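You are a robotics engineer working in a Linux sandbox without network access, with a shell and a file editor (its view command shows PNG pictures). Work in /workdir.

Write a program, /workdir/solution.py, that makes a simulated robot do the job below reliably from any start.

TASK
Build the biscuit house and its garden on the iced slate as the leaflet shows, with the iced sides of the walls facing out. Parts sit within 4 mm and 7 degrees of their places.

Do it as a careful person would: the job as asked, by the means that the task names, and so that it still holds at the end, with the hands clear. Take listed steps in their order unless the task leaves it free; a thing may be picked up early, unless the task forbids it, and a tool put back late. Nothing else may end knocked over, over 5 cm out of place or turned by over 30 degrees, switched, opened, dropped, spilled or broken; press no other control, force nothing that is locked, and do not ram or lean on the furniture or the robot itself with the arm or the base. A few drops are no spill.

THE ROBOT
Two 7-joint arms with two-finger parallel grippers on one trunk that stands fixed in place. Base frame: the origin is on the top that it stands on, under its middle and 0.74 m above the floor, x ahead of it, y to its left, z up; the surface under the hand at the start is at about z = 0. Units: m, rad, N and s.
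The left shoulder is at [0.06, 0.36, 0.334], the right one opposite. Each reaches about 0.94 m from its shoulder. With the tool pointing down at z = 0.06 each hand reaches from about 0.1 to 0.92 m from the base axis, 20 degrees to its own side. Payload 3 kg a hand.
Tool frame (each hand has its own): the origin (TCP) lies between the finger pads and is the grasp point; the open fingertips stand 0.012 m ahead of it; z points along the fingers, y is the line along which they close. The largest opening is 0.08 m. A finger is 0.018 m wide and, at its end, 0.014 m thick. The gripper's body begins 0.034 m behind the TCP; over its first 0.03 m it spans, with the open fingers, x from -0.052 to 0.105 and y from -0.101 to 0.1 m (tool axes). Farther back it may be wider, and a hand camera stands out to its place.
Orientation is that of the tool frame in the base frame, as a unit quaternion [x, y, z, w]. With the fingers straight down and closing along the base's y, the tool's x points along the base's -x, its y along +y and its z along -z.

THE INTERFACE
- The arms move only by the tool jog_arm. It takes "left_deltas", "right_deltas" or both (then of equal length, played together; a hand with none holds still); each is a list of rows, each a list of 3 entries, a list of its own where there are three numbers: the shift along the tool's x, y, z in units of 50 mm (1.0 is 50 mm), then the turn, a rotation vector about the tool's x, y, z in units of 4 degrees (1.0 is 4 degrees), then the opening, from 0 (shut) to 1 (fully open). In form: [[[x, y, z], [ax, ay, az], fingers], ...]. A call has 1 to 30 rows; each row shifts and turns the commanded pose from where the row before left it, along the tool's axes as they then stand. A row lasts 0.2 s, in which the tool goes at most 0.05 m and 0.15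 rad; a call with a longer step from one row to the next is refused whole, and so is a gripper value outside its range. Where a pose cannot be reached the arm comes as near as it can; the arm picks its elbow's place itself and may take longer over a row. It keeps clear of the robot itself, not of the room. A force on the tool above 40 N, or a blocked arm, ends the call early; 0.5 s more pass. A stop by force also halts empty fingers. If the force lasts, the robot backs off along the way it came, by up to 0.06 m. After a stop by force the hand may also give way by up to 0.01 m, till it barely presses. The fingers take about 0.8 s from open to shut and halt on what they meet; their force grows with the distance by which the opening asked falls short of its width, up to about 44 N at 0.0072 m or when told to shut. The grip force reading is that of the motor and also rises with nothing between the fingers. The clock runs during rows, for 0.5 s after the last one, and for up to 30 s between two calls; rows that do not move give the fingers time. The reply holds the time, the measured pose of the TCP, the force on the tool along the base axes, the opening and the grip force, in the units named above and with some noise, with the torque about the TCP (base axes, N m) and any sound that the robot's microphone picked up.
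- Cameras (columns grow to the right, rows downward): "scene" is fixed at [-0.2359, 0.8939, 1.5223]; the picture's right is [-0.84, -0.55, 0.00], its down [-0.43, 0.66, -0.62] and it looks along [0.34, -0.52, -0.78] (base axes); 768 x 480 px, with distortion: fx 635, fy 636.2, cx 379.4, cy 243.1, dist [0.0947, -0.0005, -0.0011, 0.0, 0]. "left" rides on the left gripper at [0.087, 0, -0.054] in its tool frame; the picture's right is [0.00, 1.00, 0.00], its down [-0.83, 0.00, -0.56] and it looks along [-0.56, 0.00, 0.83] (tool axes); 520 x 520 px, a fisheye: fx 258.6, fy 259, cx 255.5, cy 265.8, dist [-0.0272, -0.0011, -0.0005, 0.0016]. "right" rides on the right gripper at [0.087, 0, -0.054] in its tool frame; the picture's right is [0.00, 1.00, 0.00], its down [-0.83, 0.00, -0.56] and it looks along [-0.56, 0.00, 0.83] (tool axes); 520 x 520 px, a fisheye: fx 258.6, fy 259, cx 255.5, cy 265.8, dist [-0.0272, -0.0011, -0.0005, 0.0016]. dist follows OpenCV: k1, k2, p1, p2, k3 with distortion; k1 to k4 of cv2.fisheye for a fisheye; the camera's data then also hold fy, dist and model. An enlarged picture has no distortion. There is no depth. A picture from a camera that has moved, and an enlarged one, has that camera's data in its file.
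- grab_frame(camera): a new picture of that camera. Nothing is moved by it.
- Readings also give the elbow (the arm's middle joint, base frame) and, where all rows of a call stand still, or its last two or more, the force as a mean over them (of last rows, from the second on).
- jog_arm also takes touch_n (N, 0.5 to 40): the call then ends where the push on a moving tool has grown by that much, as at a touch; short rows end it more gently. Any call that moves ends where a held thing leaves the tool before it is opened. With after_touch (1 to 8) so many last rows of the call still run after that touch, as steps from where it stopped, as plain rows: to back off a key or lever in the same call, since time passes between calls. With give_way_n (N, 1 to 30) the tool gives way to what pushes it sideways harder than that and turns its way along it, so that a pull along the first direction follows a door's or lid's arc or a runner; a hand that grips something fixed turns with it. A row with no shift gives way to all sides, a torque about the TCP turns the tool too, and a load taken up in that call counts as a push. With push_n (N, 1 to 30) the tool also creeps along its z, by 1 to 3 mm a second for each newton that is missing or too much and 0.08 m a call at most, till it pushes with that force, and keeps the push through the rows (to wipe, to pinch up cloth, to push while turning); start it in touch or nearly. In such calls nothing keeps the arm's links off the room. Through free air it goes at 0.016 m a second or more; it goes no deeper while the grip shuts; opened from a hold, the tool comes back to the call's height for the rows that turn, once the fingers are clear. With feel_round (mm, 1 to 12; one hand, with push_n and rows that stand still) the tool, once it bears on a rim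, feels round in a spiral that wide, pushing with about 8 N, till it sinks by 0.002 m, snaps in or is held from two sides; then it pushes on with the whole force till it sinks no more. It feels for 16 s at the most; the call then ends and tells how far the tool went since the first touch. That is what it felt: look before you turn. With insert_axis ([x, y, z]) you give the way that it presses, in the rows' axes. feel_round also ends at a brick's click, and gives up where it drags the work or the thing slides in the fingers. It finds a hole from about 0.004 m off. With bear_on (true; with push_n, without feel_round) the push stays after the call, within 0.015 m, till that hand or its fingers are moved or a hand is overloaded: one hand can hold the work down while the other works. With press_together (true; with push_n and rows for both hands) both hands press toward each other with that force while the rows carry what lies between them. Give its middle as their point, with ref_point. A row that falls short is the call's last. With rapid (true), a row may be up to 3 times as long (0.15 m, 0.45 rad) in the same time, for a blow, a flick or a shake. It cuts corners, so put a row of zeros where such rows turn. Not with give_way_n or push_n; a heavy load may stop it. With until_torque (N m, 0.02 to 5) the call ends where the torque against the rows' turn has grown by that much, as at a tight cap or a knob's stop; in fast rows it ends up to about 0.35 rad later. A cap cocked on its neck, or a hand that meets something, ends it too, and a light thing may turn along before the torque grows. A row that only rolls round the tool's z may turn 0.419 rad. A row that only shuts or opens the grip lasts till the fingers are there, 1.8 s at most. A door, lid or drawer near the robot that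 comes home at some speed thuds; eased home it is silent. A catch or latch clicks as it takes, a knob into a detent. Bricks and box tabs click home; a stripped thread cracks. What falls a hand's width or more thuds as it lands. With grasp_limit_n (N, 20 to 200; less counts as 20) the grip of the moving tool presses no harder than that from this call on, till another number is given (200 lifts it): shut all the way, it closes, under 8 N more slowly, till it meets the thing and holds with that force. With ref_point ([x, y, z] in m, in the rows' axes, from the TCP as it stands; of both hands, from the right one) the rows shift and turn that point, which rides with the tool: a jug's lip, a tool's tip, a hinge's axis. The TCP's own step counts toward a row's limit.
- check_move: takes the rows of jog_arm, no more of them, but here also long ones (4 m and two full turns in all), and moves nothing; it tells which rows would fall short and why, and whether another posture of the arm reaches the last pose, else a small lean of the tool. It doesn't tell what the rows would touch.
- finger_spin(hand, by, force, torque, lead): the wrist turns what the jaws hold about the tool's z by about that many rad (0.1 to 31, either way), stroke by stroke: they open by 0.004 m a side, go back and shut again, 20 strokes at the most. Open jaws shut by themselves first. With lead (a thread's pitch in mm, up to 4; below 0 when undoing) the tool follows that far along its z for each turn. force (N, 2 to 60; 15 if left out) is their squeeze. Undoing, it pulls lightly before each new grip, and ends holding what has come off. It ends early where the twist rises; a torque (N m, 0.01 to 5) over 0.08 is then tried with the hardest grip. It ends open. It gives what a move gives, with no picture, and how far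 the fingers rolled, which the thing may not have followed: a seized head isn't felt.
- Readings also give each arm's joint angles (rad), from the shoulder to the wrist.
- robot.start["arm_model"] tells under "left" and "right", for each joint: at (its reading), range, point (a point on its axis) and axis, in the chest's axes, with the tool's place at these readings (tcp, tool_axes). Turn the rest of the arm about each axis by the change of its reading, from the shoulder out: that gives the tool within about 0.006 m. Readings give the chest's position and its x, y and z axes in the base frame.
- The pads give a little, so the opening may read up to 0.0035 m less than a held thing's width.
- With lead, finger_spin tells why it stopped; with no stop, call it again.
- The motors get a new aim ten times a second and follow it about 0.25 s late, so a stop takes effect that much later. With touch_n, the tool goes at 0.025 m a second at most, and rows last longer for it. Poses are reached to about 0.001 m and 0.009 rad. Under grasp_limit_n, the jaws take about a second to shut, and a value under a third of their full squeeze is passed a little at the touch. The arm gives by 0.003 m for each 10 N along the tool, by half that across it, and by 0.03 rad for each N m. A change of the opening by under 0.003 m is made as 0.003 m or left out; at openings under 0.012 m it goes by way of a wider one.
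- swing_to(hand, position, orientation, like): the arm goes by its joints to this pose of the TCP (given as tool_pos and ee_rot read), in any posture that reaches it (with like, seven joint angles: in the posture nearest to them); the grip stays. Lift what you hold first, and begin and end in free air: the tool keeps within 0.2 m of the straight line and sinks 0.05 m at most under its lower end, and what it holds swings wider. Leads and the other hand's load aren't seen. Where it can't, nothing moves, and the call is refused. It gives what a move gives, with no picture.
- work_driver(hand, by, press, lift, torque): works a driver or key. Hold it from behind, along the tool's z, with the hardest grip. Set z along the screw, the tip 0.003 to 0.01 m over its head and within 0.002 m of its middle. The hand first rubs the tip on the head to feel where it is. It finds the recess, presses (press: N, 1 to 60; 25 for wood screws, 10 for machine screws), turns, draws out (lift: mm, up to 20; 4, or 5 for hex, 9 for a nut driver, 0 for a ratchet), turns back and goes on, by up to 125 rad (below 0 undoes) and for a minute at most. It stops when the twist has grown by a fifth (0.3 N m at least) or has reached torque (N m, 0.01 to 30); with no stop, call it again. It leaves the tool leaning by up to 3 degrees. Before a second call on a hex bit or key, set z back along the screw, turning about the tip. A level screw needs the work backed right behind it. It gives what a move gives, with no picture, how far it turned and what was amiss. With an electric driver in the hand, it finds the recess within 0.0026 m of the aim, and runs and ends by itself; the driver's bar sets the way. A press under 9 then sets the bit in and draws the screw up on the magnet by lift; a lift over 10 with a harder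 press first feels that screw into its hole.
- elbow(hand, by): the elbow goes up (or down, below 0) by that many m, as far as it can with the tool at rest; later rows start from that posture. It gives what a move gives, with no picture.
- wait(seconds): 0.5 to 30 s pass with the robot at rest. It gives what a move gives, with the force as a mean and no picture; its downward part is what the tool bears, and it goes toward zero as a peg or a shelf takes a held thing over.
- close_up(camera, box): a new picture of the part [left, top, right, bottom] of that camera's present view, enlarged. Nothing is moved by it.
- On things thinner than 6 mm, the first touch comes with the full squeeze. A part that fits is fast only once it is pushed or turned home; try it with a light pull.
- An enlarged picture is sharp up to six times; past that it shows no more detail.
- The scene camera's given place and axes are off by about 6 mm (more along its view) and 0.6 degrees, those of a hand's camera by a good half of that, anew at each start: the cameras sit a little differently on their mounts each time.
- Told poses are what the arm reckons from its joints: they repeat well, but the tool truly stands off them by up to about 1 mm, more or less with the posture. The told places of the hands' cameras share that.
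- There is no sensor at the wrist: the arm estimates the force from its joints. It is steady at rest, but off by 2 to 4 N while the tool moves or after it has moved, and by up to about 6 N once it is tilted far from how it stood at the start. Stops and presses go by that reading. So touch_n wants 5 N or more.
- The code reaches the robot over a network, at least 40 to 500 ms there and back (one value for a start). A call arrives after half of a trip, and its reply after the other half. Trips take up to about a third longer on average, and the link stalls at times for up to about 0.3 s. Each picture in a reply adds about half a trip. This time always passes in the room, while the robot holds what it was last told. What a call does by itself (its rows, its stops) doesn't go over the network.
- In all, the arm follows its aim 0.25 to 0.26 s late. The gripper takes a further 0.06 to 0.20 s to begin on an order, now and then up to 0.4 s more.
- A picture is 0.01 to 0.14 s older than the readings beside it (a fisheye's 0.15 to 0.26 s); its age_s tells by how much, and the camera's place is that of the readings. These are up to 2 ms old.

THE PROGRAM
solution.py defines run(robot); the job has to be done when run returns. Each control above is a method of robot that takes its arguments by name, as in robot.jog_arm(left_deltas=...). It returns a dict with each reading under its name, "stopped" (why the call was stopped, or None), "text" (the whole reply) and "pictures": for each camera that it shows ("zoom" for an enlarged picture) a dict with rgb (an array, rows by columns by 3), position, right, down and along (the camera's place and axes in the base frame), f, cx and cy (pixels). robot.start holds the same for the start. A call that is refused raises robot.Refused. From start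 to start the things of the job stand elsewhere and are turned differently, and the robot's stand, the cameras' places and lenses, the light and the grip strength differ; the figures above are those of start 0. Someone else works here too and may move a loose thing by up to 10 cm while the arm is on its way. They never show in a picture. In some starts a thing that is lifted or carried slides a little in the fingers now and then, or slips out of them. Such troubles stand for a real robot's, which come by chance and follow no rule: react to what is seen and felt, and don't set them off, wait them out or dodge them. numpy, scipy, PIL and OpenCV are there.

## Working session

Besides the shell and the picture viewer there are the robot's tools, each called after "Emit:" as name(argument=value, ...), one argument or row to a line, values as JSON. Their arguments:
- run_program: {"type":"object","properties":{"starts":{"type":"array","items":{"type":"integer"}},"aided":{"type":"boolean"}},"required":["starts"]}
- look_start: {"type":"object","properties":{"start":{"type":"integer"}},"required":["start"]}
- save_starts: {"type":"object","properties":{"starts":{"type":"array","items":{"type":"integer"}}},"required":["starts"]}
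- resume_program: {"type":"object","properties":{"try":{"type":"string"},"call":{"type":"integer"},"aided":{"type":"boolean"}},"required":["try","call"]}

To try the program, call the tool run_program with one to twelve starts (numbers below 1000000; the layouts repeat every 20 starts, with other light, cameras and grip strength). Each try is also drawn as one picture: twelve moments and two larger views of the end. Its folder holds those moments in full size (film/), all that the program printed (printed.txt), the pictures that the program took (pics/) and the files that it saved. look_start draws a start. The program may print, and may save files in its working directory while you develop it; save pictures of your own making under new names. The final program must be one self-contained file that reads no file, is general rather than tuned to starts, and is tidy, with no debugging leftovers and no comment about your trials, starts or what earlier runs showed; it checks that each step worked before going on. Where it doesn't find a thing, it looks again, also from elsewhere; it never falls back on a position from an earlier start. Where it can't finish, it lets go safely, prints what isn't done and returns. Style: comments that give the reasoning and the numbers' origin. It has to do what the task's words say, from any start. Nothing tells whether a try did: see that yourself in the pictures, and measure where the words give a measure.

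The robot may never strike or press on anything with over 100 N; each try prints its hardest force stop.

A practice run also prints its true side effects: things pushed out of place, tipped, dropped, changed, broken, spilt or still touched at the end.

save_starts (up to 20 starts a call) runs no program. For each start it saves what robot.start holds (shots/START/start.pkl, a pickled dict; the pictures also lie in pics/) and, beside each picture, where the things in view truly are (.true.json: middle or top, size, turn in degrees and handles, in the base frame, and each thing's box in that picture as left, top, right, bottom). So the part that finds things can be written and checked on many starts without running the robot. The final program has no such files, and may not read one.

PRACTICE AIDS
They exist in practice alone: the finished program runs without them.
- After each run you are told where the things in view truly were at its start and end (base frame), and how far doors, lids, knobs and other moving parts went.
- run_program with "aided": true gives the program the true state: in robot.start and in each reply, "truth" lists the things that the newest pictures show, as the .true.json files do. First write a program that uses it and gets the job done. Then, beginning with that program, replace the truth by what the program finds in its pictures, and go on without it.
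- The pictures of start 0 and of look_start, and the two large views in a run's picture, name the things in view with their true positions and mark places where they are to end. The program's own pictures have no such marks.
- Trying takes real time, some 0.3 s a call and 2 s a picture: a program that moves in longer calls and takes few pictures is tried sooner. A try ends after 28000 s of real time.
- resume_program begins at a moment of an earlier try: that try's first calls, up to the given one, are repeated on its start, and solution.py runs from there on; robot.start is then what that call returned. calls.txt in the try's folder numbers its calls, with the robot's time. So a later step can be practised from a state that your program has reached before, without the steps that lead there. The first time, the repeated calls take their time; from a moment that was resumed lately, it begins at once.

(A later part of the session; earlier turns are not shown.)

```bash
cd /workdir; cat src/f_slate.py src/h_paths.py
```

```text
# ---------------------------------------------------------------- fitting models to edges

def edge_normals(view, points, tangents, outward):
    """The pixels of edge points, and the edge's outward normals in the picture."""
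    pixels = view.project(points)
    normals = unit(view.project(points + 1e-4 * tangents) - pixels)[:, ::-1] * [1, -1]
    return pixels, normals * np.sign(((view.project(points + 1e-4 * outward) - pixels) * normals).sum(1))[:, None]


def profiles(view, image, points, tangents, outward, reach):
    """The image across each edge point, from inside to outside, averaged a little along the edge.
    Gives the points' pixels, their normals, the offsets along those, and the values there."""
    pixels, normals = edge_normals(view, points, tangents, outward)
    along = normals[:, ::-1] * [1, -1]
    offsets = np.arange(-math.ceil(reach) - 3, math.ceil(reach) + 3.1, 0.5)
    spots = (pixels[:, None, None] + offsets[:, None, None] * normals[:, None, None]
             + np.arange(-2, 3)[:, None] * along[:, None, None])
    return pixels, normals, offsets, sample(image, spots).mean(2)


def slope(values):
    """The rise over 1.5 px along each profile."""
    kernel = np.float32([[-1, -2, -2, 0, 2, 2, 1]]) / 5
    return cv2.filter2D(values, -1, kernel, borderType=cv2.BORDER_REPLICATE)


class Matches:
    """The edge points of a model that one view has in sight, and where it shows them.

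    For each point: its place in the model, its pixel and normal at the pose looked at, and the
    strength of the edge at the offsets along that normal, in units of the least that counts.
    The match is the best peak within `reach` pixels, where near ones are preferred.
    """

    def __init__(self, view, pose, points, pixels, normals, offsets, strength, reach):
        self.view, self.points, self.pixels, self.normals = view, points, pixels, normals
        self.offsets, self.strength = offsets, strength
        middle = strength[:, 1:-1]
        is_peak = (middle >= strength[:, :-2]) & (middle > strength[:, 2:]) & (np.abs(offsets[1:-1]) <= reach)
        rated = is_peak * middle * np.exp(-0.5 * (offsets[1:-1] / reach) ** 2)
        rows, best = np.arange(len(rated)), rated.argmax(1)
        a, b, c = (strength[rows, best + i] for i in range(3))
        self.found = rated[rows, best] > 1
        self.peaks = offsets[best + 1] + 0.25 * np.clip((a - c) / np.minimum(a - 2 * b + c, -1e-9), -1, 1)
        size = norm(apply(pose, points) - view.position, axis=1) / view.lens.focal[0]
        # An edge is good to 0.3 px and the models to 0.25 mm; wide searches are trusted less.
        self.spread = np.sqrt(0.3 ** 2 + (0.00025 / size) ** 2 + (reach / 6) ** 2)

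    def offsets_at(self, pose):
        return ((self.view.project(apply(pose, self.points)) - self.pixels) * self.normals).sum(1)

    def misses(self, pose):
        """How far off the model is at this pose, in units of the expected spread."""
        return ((self.offsets_at(pose) - self.peaks) / self.spread)[self.found]


def best_guess(matches, poses, spreads):
    """The numbers for which the models' `poses` lie on the most edges. Random trials that narrow
    down, unlike a descent, don't get caught on a neighbouring edge."""
    chance, guess = np.random.default_rng(0), np.zeros(len(spreads))
    slopes = [np.array([m.offsets_at(poses(0.1 * step)[i]) - m.offsets_at(poses(0 * step)[i])
                        for step in np.diag(spreads)]) * 10 for i, m in enumerate(matches)]
    for width, blur in ((1.3, 7), (0.7, 5), (0.35, 3), (0.15, 1)):
        trials = np.r_[[guess], guess + width * chance.normal(size=(1500, len(spreads)))]
        scores = -2 * (trials ** 2).sum(1)
        for m, rates in zip(matches, slopes):
            votes = maximum_filter1d(np.maximum(m.strength, 0) / (np.abs(m.strength) + 2), blur)
            columns = np.rint(2 * (trials @ rates - m.offsets[0])).astype(int).clip(0, len(m.offsets) - 1)
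            scores += votes[np.arange(len(votes)), columns].sum(1)
        guess = trials[scores.argmax()]
    return guess * spreads


def softened(misses):
    """Residuals whose squares add up to Cauchy's loss, so that wrong matches count little.
    Neighbouring edge points err together: about four of them are worth one measurement."""
    return 0.5 * np.sign(misses) * np.sqrt(np.log1p(misses ** 2))


def solve(residuals, spreads, start):
    """The numbers that make the residuals least, each held near zero by its expected spread."""
    return spreads * least_squares(lambda u: np.r_[residuals(u * spreads), u], start / spreads,
                                   method="lm", xtol=1e-3, ftol=1e-4, max_nfev=25 * len(spreads)).x


# ---------------------------------------------------------------- the slate and the cameras' calibration

CELL = 0.003
BENCH = np.stack(np.meshgrid(np.arange(0.05, 0.62, CELL), np.arange(-0.64, 0.66, CELL), [0.0],
                             indexing="ij"), -1)[:, :, 0]      # where the hands can work on the table


def from_above(view, image, height):
    """An image of the view laid on the bench at this height, and where that holds."""
    pixels = view.project(BENCH + height * Z)
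    return sample(image, pixels), view.is_open(pixels)


def within(x, y, half, grow=0.0, middle=(0, 0)):
    return (np.abs(x - middle[0]) < half[0] + grow) & (np.abs(y - middle[1]) < half[1] + grow)


def match_pattern(image, pattern, turns, radius):
    """For each spot of the bench, how well a pattern of weights fits the image, and at which turn."""
    half = int(radius / CELL)
    u, v = np.mgrid[-half:half + 1, -half:half + 1] * CELL
    padded = cv2.copyMakeBorder(np.float32(image), half, half, half, half, cv2.BORDER_CONSTANT)
    best, yaws = np.full(image.shape, -np.inf), np.zeros(image.shape)
    for yaw in turns:
        c, s = math.cos(yaw), math.sin(yaw)
        scores = cv2.matchTemplate(padded, np.float32(pattern(c * u + s * v, c * v - s * u)), cv2.TM_CCORR)
        best, yaws = np.maximum(best, scores), np.where(scores > best, yaw, yaws)
    return best, yaws


def best_spot(scores, yaws):
    cell = np.unravel_index(scores.argmax(), scores.shape)
    return planar(*BENCH[cell], yaws[cell])


def slate_pattern(x, y):
    """White icing, a darker band round it, and the house's dark groove, which tells the ends apart."""
    groove = within(x, y, FLOOR_HALF, 0.007, HOUSE) & ~within(x, y, FLOOR_HALF, 0.001, HOUSE)
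    icing = within(x, y, ICING_HALF) & ~groove
    band = within(x, y, ICING_HALF, 0.012) & ~within(x, y, ICING_HALF)
    return icing / icing.sum() - 0.7 * band / band.sum() - 0.3 * groove / groove.sum()


def spot_slate(view):
    """The slate's rough pose. Blue light sets the icing off from all the wood."""
    blue, seen = from_above(view, np.float32(view.rgb[..., 2]), ICING_TOP)
    blue = np.where(seen, blue / np.percentile(blue[seen], 95), 0.7)
    return best_spot(*match_pattern(np.minimum(blue, 1) - 0.7, slate_pattern, around(120), 0.18))


def slate_edges(eye):
    """The slate's edges as seen from a point in its frame: points, tangents, outward directions
    and the sign of the step in brightness. A side of slate or icing that faces the eye ends at
    its foot; the house's floor and the fences' slots show by the shade under their top edges."""
    rectangles = [((0, 0), ICING_HALF, SLATE_TOP, ICING_TOP, -1, 0.005), ((0, 0), SLATE_HALF, 0, SLATE_TOP, 1, 0.005),
                  (HOUSE, FLOOR_HALF, RAIL_TOP, RAIL_TOP, -1, 0.003)]
    rectangles += [(slot, FENCE_SLOT_HALF, FENCE_RAIL_TOP, FENCE_RAIL_TOP, 1, 0.002) for slot in FENCE_SLOTS]
    rows = []
    for centre, half, foot, top, step, spacing in rectangles:
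        for outward in (X, Y, -X, -Y):
            tangent = np.cross(Z, outward)
            middle, length = np.r_[centre, 0] + np.r_[half, 0] * outward, np.abs(tangent[:2]) @ half - spacing
            middle += (foot if (eye - middle) @ outward > 0 else top) * Z
            rows += [np.r_[middle + s * tangent, tangent, outward, step]
                     for s in np.linspace(-length, length, int(2 * length / spacing) + 1)]
    return np.split(np.array(rows), [3, 6, 9], 1)


def match_slate(view, slate, reach, solids):
    """Looks for the slate's edges within `reach` (m) of where they should be."""
    points, tangents, outward, step = slate_edges(apply(inv(slate), view.position))
    R = slate[:3, :3].T
    reach = max(1.5, reach / view.pixel_size(slate[:3, 3]))
    pixels, normals, offsets, values = profiles(view, view.rgb.mean(2, dtype=np.float32), apply(slate, points),
                                                tangents @ R, outward @ R, reach)
    seen = view.sees(apply(slate, points), solids)
    return Matches(view, slate, points[seen], pixels[seen], normals[seen], offsets,
                   (slope(values) * step)[seen] / 5, reach)


def agreement(matches, pose):
    """The share of the edge points in sight that the pictures show where this pose puts them."""
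    hits = sum((np.abs(m.misses(pose)) < 2).sum() for m in matches)
    return hits / max(sum(len(m.points) for m in matches), 12)


def fit_slate(view, slate, solids):
    """The slate's pose as this one view shows it, and how well it agrees. Height and tilt give a
    little, since each posture of the arm has its own error of up to 1 mm."""
    spreads = np.array([0.004, 0.004, 0.001, radians(0.15), radians(0.15), radians(1)])
    six = best_guess([match_slate(view, slate, 0.01, solids)], lambda six: [slate @ nudge(six)], spreads)
    for reach in (0.0015, 0.001, 0.0008):
        matches = match_slate(view, slate @ nudge(six), reach, solids)
        six = solve(lambda six: softened(matches.misses(slate @ nudge(six))), spreads, six)
    return slate @ nudge(six), agreement([matches], slate @ nudge(six))


def calibrate(eye, views, slate):
    """Finds the camera's true place on the hand, at which all views agree on the slate's pose;
    gives that pose. The robot's data allow for about 3.5 mm and 0.35 degrees."""
    spreads = np.array([0.003] * 3 + [radians(0.4)] * 3 + [0.02, 0.02, 0.0003, 1e-6, 1e-6, radians(5)])

    def residuals(numbers):
        eye.correction = nudge(numbers[:6])
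        return np.concatenate([softened(m.misses(slate @ nudge(numbers[6:])) / 2) for m in matches])

    pose, numbers = slate, 0 * spreads
    for reach in (0.012, 0.007, 0.004, 0.002, 0.0015):
        matches = [match_slate(view, pose, reach, Solids()) for view in views]
        numbers = solve(residuals, spreads, numbers)
        eye.correction, pose = nudge(numbers[:6]), slate @ nudge(numbers[6:])
    return pose


def white_of(views, slate):
    """The icing's colour. Where the picture is burnt out, its shaded parts still give the hue."""
    spots = apply(slate, np.stack(np.meshgrid(np.linspace(-0.12, 0.12, 120), np.linspace(-0.09, 0.09, 90),
                                              [ICING_TOP]), -1).reshape(-1, 3))
    colours = np.concatenate([sample(np.float32(v.rgb), v.project(spots[v.sees(spots)])) for v in views])
    level = np.median(colours[:, 1])
    unburnt = colours[(colours.max(1) < 245) & (colours[:, 1] > 0.6 * level)]
    return np.float32(level * np.median(unburnt / unburnt[:, 1:2], 0))

# ---------------------------------------------------------------- ways through the room

TRAVEL_HEIGHT = 0.24    # the finished house is 0.12 high, and a gable hangs 0.08 under the TCP
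OPTICAL_AXIS = radians(56)      # below the horizon, with the fingers straight down


def viewpoint(arm, target, heading, pitch, distance):
    """The tool's pose that shows the target from this direction, leaning as little as it can."""
    lean = np.clip(0.0, pitch - OPTICAL_AXIS - radians(22), pitch - OPTICAL_AXIS + radians(8))
    T = tool_down(heading, lean)
    sight = np.r_[math.cos(pitch) * np.array([math.cos(heading), math.sin(heading)]), -math.sin(pitch)]
    T[:3, 3] = target - distance * sight - T[:3, :3] @ arm.eye.mount[:3, 3]
    return T


def at_travel_height(pose):
    return raised(pose, max(0.0, TRAVEL_HEIGHT - pose[2, 3]))


def shortfall(value, wanted):
    """0 where the value is as wanted, rising to 1 where it is nil."""
    return np.clip(1 - value / wanted, 0, None) ** 2


def posture_chain(arm, poses, solids):
    """The best postures for straight moves through these poses, as (cost, postures), or None.

    During such moves the arm keeps near its present posture, so the first one decides them all.
    """
    kinematics, chain = arm.kinematics, []
    for pose in poses:
        options = kinematics.postures(pose)
        if not len(options):
            return None
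        chain.append(options[((chain[-1][:, None] - options) ** 2).sum(2).argmin(1)] if chain else options)
    chain = np.stack(chain, 1)
    chain = chain[(kinematics.slack(chain).min(1) > 0.07)
                  & (np.abs(np.diff(chain, axis=1)).max((1, 2), initial=0) < 1.1)][::2]
    if not len(chain):
        return None
    flat = chain.reshape(-1, 7)
    tools, spheres = kinematics.forward(flat)
    own = kinematics.self_clearance(tools, spheres) - 0.03      # the robot itself stops at about 0.025
    links = (solids.distance(spheres[:, MOVING_LINKS]) - RADII[MOVING_LINKS]).min(1) - 0.01
    cost = (flat ** 2 @ [0.04, 0, 0.12, 0, 0.15, 0, 0] + shortfall(kinematics.slack(flat), 0.35)
            + 2 * shortfall(own, 0.04) + 2 * shortfall(links, 0.04))
    cost[(own < 0) | (links < 0)] = np.inf
    cost = cost.reshape(chain.shape[:2]).max(1) + 0.02 * norm(chain[:, 0] - arm.joints, axis=1)
    return (cost.min(), chain[cost.argmin()]) if np.isfinite(cost.min()) else None


def clearance(arm, joints, solids):
    """How far hand, load and links stay from the solids and from the arm itself, for each posture."""
    tools, spheres = arm.kinematics.forward(joints)
    skin = np.r_[COARSE_BODY_SKIN, fingers(arm.gap).skin(0.05)]
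    if arm.load:
        skin = np.r_[skin, apply(inv(arm.grasp), arm.load.kind.skin[::3])]
    points = skin @ np.swapaxes(tools[:, :3, :3], 1, 2) + tools[:, None, :3, 3]
    return np.min([solids.distance(points).min(1), arm.kinematics.self_clearance(tools, spheres),
                   (solids.distance(spheres[:, MOVING_LINKS]) - RADII[MOVING_LINKS]).min(1)], 0)


def route(arm, goal, solids):
    """Postures that lead to the goal on straight lines between the joint angles, or None."""
    wanted = min(0.035, clearance(arm, [arm.joints, goal], solids).min() - 0.004)

    def is_free(a, b):
        return clearance(arm, np.linspace(a, b, int(norm(b - a) / 0.1) + 3), solids).min() > wanted

    if is_free(arm.joints, goal):
        return [goal]
    chance = np.random.default_rng(0)
    shares = chance.uniform(0.1, 0.9, (500, 7))
    spread = np.linspace(0.2, 0.9, len(shares))[:, None] * chance.normal(size=shares.shape)
    vias = np.clip(arm.joints + shares * (goal - arm.joints) + spread,
                   arm.kinematics.low + 0.1, arm.kinematics.high - 0.1)
    tools = arm.kinematics.forward(vias)[0]
    for via in vias[(tools[:, 2, 3] > TRAVEL_HEIGHT) & (tools[:, 0, 3] > 0.1)][:200]:
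        if clearance(arm, via, solids)[0] > wanted + 0.01 and is_free(arm.joints, via) and is_free(via, goal):
            return [via, goal]
    return None


def pieces(arm, start, end):
    """Cuts a line in joint space so short that swing_to has no reason to leave it: the tool must
    keep within 0.2 m of the straight way and sink less than 0.05 m."""
    path = arm.kinematics.forward(np.linspace(start, end, 11))[0][:, :3, 3]
    bow = norm(path - np.linspace(path[0], path[-1], 11), axis=1).max()
    if bow < 0.12 and path[:, 2].min() > min(path[0, 2], path[-1, 2]) - 0.03:
        return [end]
    return pieces(arm, start, (start + end) / 2) + pieces(arm, (start + end) / 2, end)


class Pilot:
    """Brings the arms from one place to another, clear of the scene and of each other."""

    def __init__(self, scene):
        self.scene = scene

    def fixed_solids(self, arm):
        """What this arm has to keep clear of wherever the other one is put."""
        column = post(0.09, (0, 0.42)).at(shift(*arm.other.kinematics.shoulder[:2]))
        return self.scene.solids() + MAST + column

    def go(self, arm, goal):
        self.rise(arm)
        postures = route(arm, goal, self.scene.solids() + MAST + arm.other.bodies())
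        if postures is None:
            note("no route", arm.hand)
            return False
        return all(arm.swing(joints) for end in postures for joints in pieces(arm, arm.joints, end))

    def rise(self, arm):
        if arm.pose[2, 3] < TRAVEL_HEIGHT - 0.04:
            arm.move(at_travel_height(arm.pose))

    def make_room(self, arm, postures):
        """Parks the other arm at its side of the bench if it is near any of these postures."""
        other = arm.other
        if clearance_between(arm, postures, other.bodies()) > 0.07:
            return
        for x, y, z in ((0.36, 0.48, 0.42), (0.20, 0.70, 0.45), (0.02, 0.76, 0.45)):
            pose = shift(x, other.side * y, z) @ tool_down(other.side * radians(30))
            chain = posture_chain(other, [pose], self.fixed_solids(other) + arm.bodies())
            if chain and clearance_between(arm, postures, other.bodies(chain[1][0])) > 0.07 \
                    and self.go(other, chain[1][0]):
                return

    def visit(self, arm, postures):
        """Goes to the first posture, with room made for all of them."""
        self.make_room(arm, postures)
        if self.go(arm, postures[0]):
            return True
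        self.make_room(arm, np.linspace(arm.joints, postures[0], 12))
        return self.go(arm, postures[0])

    def go_to_one_of(self, arm, choices, keep_clear=None):
        """Goes to the best of these (cost, pose) pairs. The other arm makes room, unless the
        room that it needs is given."""
        solids, options = self.fixed_solids(arm) + (keep_clear or Solids()), []
        for cost, pose in sorted(choices, key=lambda choice: choice[0]):
            if len(options) > 1 and options[0][0] < cost + 0.1:
                break
            chain = posture_chain(arm, [pose], solids)
            if chain and clearance(arm, chain[1], solids)[0] > 0.04:
                options = sorted(options + [(cost + chain[0], chain[1])], key=lambda option: option[0])
        return any(self.go(arm, postures[0]) if keep_clear else self.visit(arm, postures)
                   for _, postures in options[:4])


def clearance_between(arm, postures, bodies):
    tools, spheres = arm.kinematics.forward(postures)
    points = COARSE_BODY_SKIN @ np.swapaxes(tools[:, :3, :3], 1, 2) + tools[:, None, :3, 3]
    return min(bodies.distance(points).min(), bodies.distance(tools[:, :3, 3]).min() - 0.05,
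               (bodies.distance(spheres[:, MOVING_LINKS]) - RADII[MOVING_LINKS]).min())
```

```bash
cd /workdir; cat src/g_parts.py src/i_grasps.py
```

```text
# ---------------------------------------------------------------- measuring a part

def outline(kind, pose, view):
    """Points, tangents and outward directions of the part's outline in this view, in its own frame."""
    mesh = kind.mesh
    sight = apply(inv(pose), view.position) - mesh.points
    rim = ((mesh.normals_a * sight).sum(1) > 0) != ((mesh.normals_b * sight).sum(1) > 0)
    return mesh.points[rim], mesh.tangents[rim], (mesh.normals_a + mesh.normals_b)[rim]


def silhouette(kind, pose, view):
    mask = np.zeros(view.rgb.shape[:2], np.uint8)
    corners = view.project(apply(pose, np.concatenate(kind.mesh.faces)))
    corners = np.int32(16 * np.clip(corners, -2000, 2000))
    for face in np.split(corners, np.cumsum([len(f) for f in kind.mesh.faces])[:-1]):
        cv2.fillPoly(mask, [face], 1, shift=4)
    return mask


def match_part(kind, pose, view, reach, solids):
    """Looks for the part's outline within `reach` (m): steps in colour that have its colour inside."""
    points, tangents, outward = outline(kind, pose, view)
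    R = pose[:3, :3].T
    reach = max(1.5, reach / view.pixel_size(apply(pose, kind.middle)))
    image = np.dstack([np.float32(view.rgb), view.likeness(kind.colours)])
    pixels, normals, offsets, values = profiles(view, image, apply(pose, points), tangents @ R, outward @ R, reach)
    own = cv2.blur(values[..., 3], (3, 1))
    inside, outside = np.roll(own, 5, 1), np.roll(own, -5, 1)
    strength = norm(slope(values[..., :3]), axis=2) * inside * (1 - 0.8 * outside) / 2
    seen = view.sees(apply(pose, points), solids) & (sample(silhouette(kind, pose, view), pixels + 2 * normals) == 0)
    return Matches(view, pose, points[seen], pixels[seen], normals[seen], offsets, strength[seen], reach)


def refine(kind, pose, views, spreads, solids, frame=None):
    """Fits the part's outline in all views; gives its pose and how well they agree with it.
    `spreads` are the shifts and turns to be expected in `frame` (by default at the part's middle)."""
    frame = pose @ shift(*kind.middle) if frame is None else frame
    in_frame, spreads = inv(frame) @ pose, np.array(spreads)
    six = best_guess([match_part(kind, pose, view, 0.007, solids) for view in views],
                     lambda six: [frame @ nudge(six) @ in_frame] * len(views), spreads)
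    for reach in (0.002, 0.0013, 0.001):
        matches = [match_part(kind, frame @ nudge(six) @ in_frame, view, reach, solids) for view in views]
        six = solve(lambda six: np.concatenate([softened(m.misses(frame @ nudge(six) @ in_frame)) for m in matches]),
                    spreads, six)
    pose = frame @ nudge(six) @ in_frame
    return pose, agreement(matches, pose)


def search(kind, poses, shifts, views, solids):
    """Tries each pose at each shift. Gives the best score and pose; a score of 1 means the part's
    colour all along the inside of its outline and nowhere outside."""
    scores, counts = np.zeros((len(poses), len(shifts))), np.zeros((len(poses), 1))
    for view in views:
        middle = apply(poses[0], kind.middle)
        size = view.pixel_size(middle)
        image = cv2.GaussianBlur(view.likeness(kind.colours), (0, 0), max(0.7, 0.001 / size))
        moves = (view.project(middle + shifts) - view.project(middle))[:, None]
        for i, pose in enumerate(poses):
            edge = outline(kind, pose, view)
            points, tangents, outward = (a[::len(a) // 50 + 1] @ pose[:3, :3].T for a in edge)
            pixels, normals = edge_normals(view, points + pose[:3, 3], tangents, outward)
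            seen = view.is_open(pixels) & ~solids.hide(view.position, points + pose[:3, 3])
            pixels, across = pixels[seen] + moves, max(1.5, 0.002 / size) * normals[seen]
            scores[i] += (sample(image, pixels - across) - sample(image, pixels + across)).sum(1)
            counts[i] += seen.sum()
    scores /= np.maximum(counts, 20)
    i, j = np.unravel_index(scores.argmax(), scores.shape)
    return scores[i, j], shift(*shifts[j]) @ poses[i]


def lattice(*axes):
    return np.stack(np.meshgrid(*axes), -1).reshape(-1, 3)


def disc(middle, radius):
    return middle + radius * np.array([X, Y, -X, -Y])


def steps(half, step):
    return np.arange(-half, half + step / 2, step)


def quality(kind, pose, agreed, views, solids):
    """0.4 to 0.7 for a part where it is, under 0.3 for any other fit."""
    return agreed * search(kind, [pose], np.zeros((1, 3)), views, solids)[0]


# ---------------------------------------------------------------- finding things on the bench

def evidence(views, colours, height, known=()):
    """How well all views agree that these colours lie at this height over each spot of the bench.
    A view counts by the number of its pixels there, and not where it shows a known part."""
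    total = weights = 0.0
    for view in views:
        unexplained = 1 - sum((silhouette(part.kind, part.pose, view) for part in known), np.uint8(0)).clip(0, 1)
        image = np.dstack(np.broadcast_arrays(view.likeness(colours), np.float32(unexplained)))
        values, seen = from_above(view, image, height)
        weight = seen * values[..., 1] * (view.lens.focal[0] / ((BENCH - view.position) ** 2).sum(2)) ** 2
        total, weights = total + weight * np.log(0.15 + 0.85 * values[..., 0]), weights + weight
    return np.where(weights > 1, (np.exp(total / np.maximum(weights, 1)) - 0.15) / 0.85, 0)


def likely_spots(kind, image, area, count):
    """The poses at which the part's footprint fits that evidence best."""
    def pattern(x, y):
        distance = kind.solids.distance(np.dstack([x, y, 0 * x + kind.slice]))
        inside, ring = distance < 0.0005, (distance > 0.004) & (distance < 0.010)
        return inside / inside.sum() - ring / ring.sum()

    turns = [0.0] if len(kind.turns) > 2 else np.radians(np.arange(0, 180, 4))
    scores, yaws = match_pattern(image, pattern, turns, kind.radius + 0.012)
    scores[~area], spots = 0, []
    while len(spots) < count and scores.max() > 0.1:
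        spots.append(best_spot(scores, yaws))
        scores[kind.solids.at(spots[-1]).distance(BENCH + kind.slice * Z) < 0.012] = 0
    return spots


def stances(kind, spot):
    """The ways the part may rest at a spot, as lists of poses: upright first; then, for a loose
    part, lying on its side or (a star) leaning on a board's edge."""
    if not kind.is_loose:
        return [[spot @ turn(yaw * Z) for yaw in np.radians([0] if kind.is_round else [-6, -3, 0, 3, 6])]]
    if kind.is_round:
        lying = shift(z=kind.mesh.points[:, 0].max()) @ ALONG_X @ shift(*-kind.middle)
        return [[spot], [spot @ turn(yaw * Z) @ lying for yaw in around(12)]]
    upright = [turn(yaw * Z) for yaw in np.radians([0, 15, 30, 45])]
    leaning = [turn(a * Z) @ shift(z=0.005) @ turn(0.35 * Y) @ turn(-a * Z) for a in around(6)]
    return [[spot @ T for T in upright], [spot @ lean @ T for lean in leaning for T in upright]]


def examine(kind, spot, views, solids):
    """The best fit of this kind of part near a spot where it might rest, as (quality, pose)."""
    middle = apply(spot, kind.slice * Z)
    views = sorted((v for v in views if v.sees(middle[None])[0]), key=lambda v: v.pixel_size(middle))[:5]
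    solids = solids.near(middle, 0.15)
    shifts = lattice(steps(0.009, 0.003), steps(0.009, 0.003), [0])
    best = 0.0, spot
    for rank, poses in enumerate(stances(kind, spot) if views else []):
        score, pose = search(kind, poses, shifts, views, solids + kind.rack.at(poses[0]))
        for _ in range(0 if kind.is_loose else 2):      # a long part's spot may be far off along it
            score, pose = search(kind, stances(kind, pose)[0], shifts, views, solids + kind.rack.at(pose))
        if score > max(0.12, 0.8 * best[0]):
            tilt = 0.2 if rank else 0.02
            pose, agreed = refine(kind, pose, views, [0.005, 0.005, 0.005 if rank else 0.0005, tilt, tilt, 0.1],
                                  solids + kind.rack.at(pose))
            rating = quality(kind, pose, agreed, views, solids + kind.rack.at(pose)) * (0.9 if rank else 1)
            best = max(best, (rating, pose), key=lambda fit: fit[0])
    return best


def decoration(part, views, solids):
    """The shares of icing and of red on a biscuit's front (first row) and back."""
    x, z = np.meshgrid(steps(0.03, 0.001), np.arange(0.014, 0.046, 0.001))
    shares = []
    for side in (-1, 1):
        points = apply(part.pose, np.c_[x.ravel(), np.full(x.size, side * 0.004), z.ravel()])
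        totals = np.array([0, 0, 100.0])
        for view in views:
            facing = unit(view.position - part.middle) @ part.pose[:3, 1] * side
            if facing > 0.15:
                pixels = view.project(points[view.sees(points, solids)])
                weight = facing * (0.001 / view.pixel_size(part.middle)) ** 2
                totals += weight * np.array([sample(view.likeness("sugar"), pixels).sum(),
                                             sample(view.likeness("red"), pixels).sum(), len(pixels)])
        shares.append(totals[:2] / totals[2])
    return np.array(shares)


def find_boards(views):
    """The two boards that the parts come on, by their paler wood."""
    def pattern(x, y):
        inside = within(x, y, BOARD_HALF) & ~within(x, y, BOARD_HALF, -0.015)
        band = within(x, y, BOARD_HALF, 0.015) & ~within(x, y, BOARD_HALF)
        return inside / inside.sum() - band / band.sum()

    paler = evidence(views, "board", BOARD_TOP) - evidence(views, "table", BOARD_TOP)
    scores, yaws = match_pattern(paler, pattern, np.radians(np.arange(0, 180, 1.5)), 0.215)
    return [best_spot(np.where(side * BENCH[..., 1] > 0, scores, -1), yaws) for side in (1, -1)]


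def find_table_edges(views, boards):
    """The y at which the table's wood ends, going outwards from the left and from the right board."""
    xs, ys = BENCH[:, 0, 0], BENCH[0, :, 1]
    is_wood = np.median(evidence(views, "table board wafer biscuit", 0.0)[(0.15 < xs) & (xs < 0.5)], 0) > 0.25
    return [side * np.min(side * ys[~is_wood & (side * (ys - board[1, 3]) > BOARD_HALF[1] + 0.03)], initial=0.66)
            for side, board in zip((1, -1), boards)]


# ---------------------------------------------------------------- what stands where

class Part:
    def __init__(self, kind, pose):
        self.kind, self.pose = kind, pose
        self.place = None       # set once it sits in its place on the slate

    @property
    def middle(self):
        return apply(self.pose, self.kind.middle)

    @property
    def solids(self):
        return self.kind.solids.at(self.pose)

    @property
    def is_upright(self):
        return self.pose[2, 2] > math.cos(radians(7))

    def rest_at(self, pose):
        """Takes a measured pose. A tilt of a few degrees is noise or play in a rack. A round
        part's own turn means nothing: one that lies gets a level y axis, to be gripped along it."""
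        self.pose = pose
        if self.is_upright:
            self.pose = planar(*self.middle, yaw_of(pose)) @ shift(*-self.kind.middle)
        elif self.kind.is_round:
            self.pose = pose @ turn(math.atan2(pose[2, 1], pose[2, 0]) * Z)


def furniture(far, right):
    """The fixed things round the bench, measured from the boards' far edge and the table's right one."""
    return union([
        box((-1, 1), (-1, -0.009), (0, 0.109)), box((-1, 1), (-1, -0.07), (0, 0.28)),     # counter, things on it
        box((0.20, 1), (-1, 0.17), (0, 2)),                                               # wall
        box((0, 1), (-1, 0), (0.54, 2)), box((0.06, 1), (-1, -0.05), (0.42, 2)),          # shelves, brackets
        box((0.045, 0.25), (0.10, 0.32), (0, 0.045)),                                     # cloth
        box((0.010, 0.25), (0.32, 0.62), (0, 0.085)),                                     # basket
        box((0, 0.1), (0.62, 1.07), (0, 0.305)).at(shift(0.035) @ turn(radians(31) * Y))  # leaflet
    ]).at(shift(far, right))


class Scene:
    """All that is known to stand on and round the bench."""

    def __init__(self, arms):
        self.robot_feet = MAST + union(post(0.075, (0, 0.1)).at(shift(*arm.kinematics.shoulder[:2])) for arm in arms)
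        self.slate, self.boards, self.racks, self.parts = None, [], Solids(), []
        self.area = np.ones(BENCH.shape[:2], bool)
        # Until the bench has been seen, the hands stay high and away from its far side and its right.
        self.room = union([box((0, 1.2), 1.2, (-0.1, 0.13)), box((0.58, 1.2), 1.2, (0, 0.27)),
                           box(1.2, (-1.2, -0.54), (0, 0.28)), box((0.65, 1.2), (-1.2, -0.30), (0, 2)),
                           box((0.45, 1.2), (-1.2, -0.50), (0.54, 2))])

    def read_bench(self, views):
        self.boards = find_boards(views)
        left, right = find_table_edges(views, self.boards)
        self.room = furniture(max(board[0, 3] for board in self.boards) + BOARD_HALF[0], right)
        self.area = ((self.room + self.robot_feet).distance(BENCH + 0.02 * Z) > 0) & (BENCH[..., 1] < left)
        self.room += box(1.2, 1.2, (-0.1, 0))

    def set_slate(self, pose):
        """What is built moves with the slate."""
        for part in self.parts:
            if part.place:
                part.pose = pose @ inv(self.slate) @ part.pose
        self.slate = pose

    def solids(self, without=None):
        """Everything but the part in a hand and the one given."""
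        return union([self.room, self.racks] + [box(*BOARD_HALF, (0, BOARD_TOP)).at(b) for b in self.boards]
                     + ([] if self.slate is None else [SLATE_SOLIDS.at(self.slate)]) + [self.part_solids(without)])

    def part_solids(self, without=None):
        return union(part.solids for part in self.parts if part is not without)

    def floor(self, point):
        """The height of table, board or icing under a point."""
        tops = [BOARD_TOP for board in self.boards if within(*apply(inv(board), point)[:2], BOARD_HALF)]
        return max(tops + [ICING_TOP * within(*apply(inv(self.slate), point)[:2], ICING_HALF)])

    def free_spots(self, part):
        """Level spots on the bench with the most room round them, where both hands work at ease."""
        solids, spots = self.solids(without=part), []
        for point in lattice(np.arange(0.27, 0.47, 0.02), np.arange(-0.42, 0.43, 0.02), [0.0]):
            floors = {self.floor(p) for p in disc(point, part.kind.radius + 0.015)}
            point[2] = max(floors)
            things = solids.only(solids.poses[:, 2, 3] + solids.halves[:, 2] > point[2] + 0.002)
            low, high = things.distance(point + np.outer([0.004, 0.06], Z))
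            if len(floors) == 1 and point[2] < ICING_TOP and low > part.kind.radius + 0.015:
                spots.append((min(low, 0.07) + min(high, 0.15), tuple(point)))
        best = []
        for _, point in sorted(spots, reverse=True):
            if all(math.dist(point, other) > 0.07 for other in best):
                best.append(point)
        return best

    def find(self, kinds, views, least, near=None):
        """Adds as many of these parts as it finds with at least this quality; a kind may come twice.
        The best fits choose first, so that no wall is taken for a piece of a gable, nor a small
        star for a large one."""
        fits, maps, taken = [], {}, self.part_solids()
        area = self.area if near is None else self.area & (norm(BENCH[..., :2] - near[:2], axis=2) < 0.16)
        for kind in dict.fromkeys(kinds):
            key = kind.colours, kind.slice + (BOARD_TOP / 2 if kind.is_loose else kind.rest)
            if key not in maps:
                maps[key] = evidence(views, *key, [p for p in self.parts if p.kind.colours == kind.colours])
            count = sum(k.colours == kind.colours for k in kinds) + (1 if kind in STARS else 3)
            for spot in likely_spots(kind, maps[key], area, count):
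                height = self.floor(spot[:3, 3]) if kind.is_loose else kind.rest
                fits.append((*examine(kind, raised(spot, height), views, taken), kind))
        found, missing = [], list(kinds)
        for rating, pose, kind in sorted(fits, key=lambda fit: -fit[0]):
            part = Part(kind, pose)
            is_new = kind in missing and self.part_solids().distance(part.middle) > 0.003
            note("fit", kind.name, round(rating, 2), pose[:3, 3].round(4), is_new and rating > least)
            if is_new and rating > least:
                part.rest_at(pose)
                found.append(part)
                missing.remove(kind)
                self.parts.append(part)
                self.racks += kind.rack.at(pose)
        return found

# ---------------------------------------------------------------- choosing a grasp

APPROACH = 0.06         # the hand looks at a part from so far above its grasp
FINGER_ROOM = 0.005     # between an open pad and the part, on the way to it
RELEASE_ROOM = 0.004    # the same, after letting go


def backed_off(tool, distance):
    """The tool lifted as steeply as it can be without moving along the line on which it closes."""
    return shift(*distance * unit(Z - tool[2, 1] * tool[:3, 1])) @ tool


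def fingertip_depth(tool):
    """How far the lowest corner of a fingertip lies under the middle of the pads."""
    return -(PAD_END - PAD_MIDDLE) * tool[2, 2] + 0.009 * abs(tool[2, 0])


def grasps(part):
    """The tool's poses in the part's frame, each with the width there and a cost for its slant."""
    kind = part.kind
    floor = apply(part.pose, kind.mesh.points)[:, 2].min()
    for heading, point, width, cost in kind.grips:
        for lean in kind.leans if part.is_upright else np.radians(np.arange(-110, 120, 10)):
            pads = part.pose @ shift(*point) @ tool_down(heading, lean)
            if pads[2, 2] < -0.5 and abs(pads[2, 1]) < 0.3:
                # A slanting fingertip reaches lower by its corner, so the grasp moves up.
                lowest = pads[2, 3] - (PAD_END - PAD_MIDDLE) if part.is_upright else floor + 0.002
                pads = backed_off(pads, max(0, lowest - pads[2, 3] + fingertip_depth(pads)))
                yield (inv(part.pose) @ pads @ shift(z=-PAD_MIDDLE), width,
                       cost + 1.5 * lean ** 2 + 1.5 * pads[2, 0] ** 2 * (not part.is_upright) + 8 * pads[2, 1] ** 2)


@functools.cache
def finger_skin(gap):
    return fingers(gap).skin(0.004)


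def crowding(tools, gap, solids, own=Solids()):
    """What it costs to have the hand at these poses among the solids; infinite if it would touch.
    `own` is the part that lies between the fingers."""
    solids, cost = solids.near(tools[-1][:3, 3], 0.22), 0.0
    for skin, things, least, wanted in ((finger_skin(round(gap, 3)), solids, 0.001, 0.005),
                                        (BODY_SKIN, solids + own, 0.003, 0.015)):
        gaps = np.min([things.distances(apply(tool, skin)).min(1) for tool in tools], 0) - least
        if gaps.min() < 0:
            return np.inf
        cost += shortfall(gaps, wanted).sum()
    return cost


def column(arm, tools, solids):
    """The cost and the postures for going down through these poses from above."""
    for extra, height in enumerate((TRAVEL_HEIGHT, 0.16)):
        top = raised(tools[0], max(0.03, height - tools[0][2, 3]))
        chain = posture_chain(arm, [top] + tools, solids)
        if chain:
            return chain[0] + 0.5 * extra, chain[1]
    return np.inf, None


class Plan:
    """Which arm takes a part how, and its postures, from the top down, at both ends of the move."""

    def __init__(self, cost, arm=None, grasp=None, width=None, taking=None, putting=None):
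        self.cost, self.arm, self.grasp, self.width = cost, arm, grasp, width
        self.taking, self.putting = taking, putting


def plan_move(pilot, arms, part, way):
    """The best plan to take the part and bring it along this way (in the base frame), or None.
    For a part that is in a hand already, only the putting down is planned."""
    solids, known = pilot.scene.solids(without=part), {}
    fixed = {arm: pilot.fixed_solids(arm) for arm in arms}
    holders = [arm for arm in arms if arm.load is part]

    def once(function, *arguments, key):
        """Turning a round part at its place leads to the same poses again and again."""
        key = function, key[0], (key[1].round(4) + 0).tobytes()
        if key not in known:
            known[key] = function(*arguments)
        return known[key]

    options = []
    for grasp, width, cost in [(arm.grasp, arm.gap, 0.0) for arm in holders] or grasps(part):
        taking = [backed_off(part.pose @ grasp, distance) for distance in (APPROACH, 0.025, 0)]
        cost += 0 if holders else crowding(taking[1:], width + 2 * FINGER_ROOM, solids, part.solids)
        for spin in [turn(angle * Z) for angle in part.kind.turns] if np.isfinite(cost) else []:
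            putting = [pose @ spin @ grasp for pose in way]
            total = cost + once(crowding, [backed_off(putting[-1], 0.025)] + putting[1:], width + 2 * RELEASE_ROOM,
                                solids, key=(None, putting[-1]))
            options.append((total, grasp, width, taking[::2], [putting[0], putting[-1]]))
    best = Plan(np.inf)
    for cost, grasp, width, taking, putting in sorted(options, key=lambda option: option[0]):
        for arm in holders or arms:
            if cost + 0.2 < best.cost:      # two postures hardly ever cost less than 0.2
                first = (0.0, None) if holders else once(column, arm, taking, fixed[arm], key=(arm, taking[-1]))
                if cost + first[0] < best.cost:
                    second = once(column, arm, putting, fixed[arm], key=(arm, putting[-1]))
                    if cost + first[0] + second[0] < best.cost:
                        best = Plan(cost + first[0] + second[0], arm, grasp, width, first[1], second[1])
    return best if best.arm else None
```

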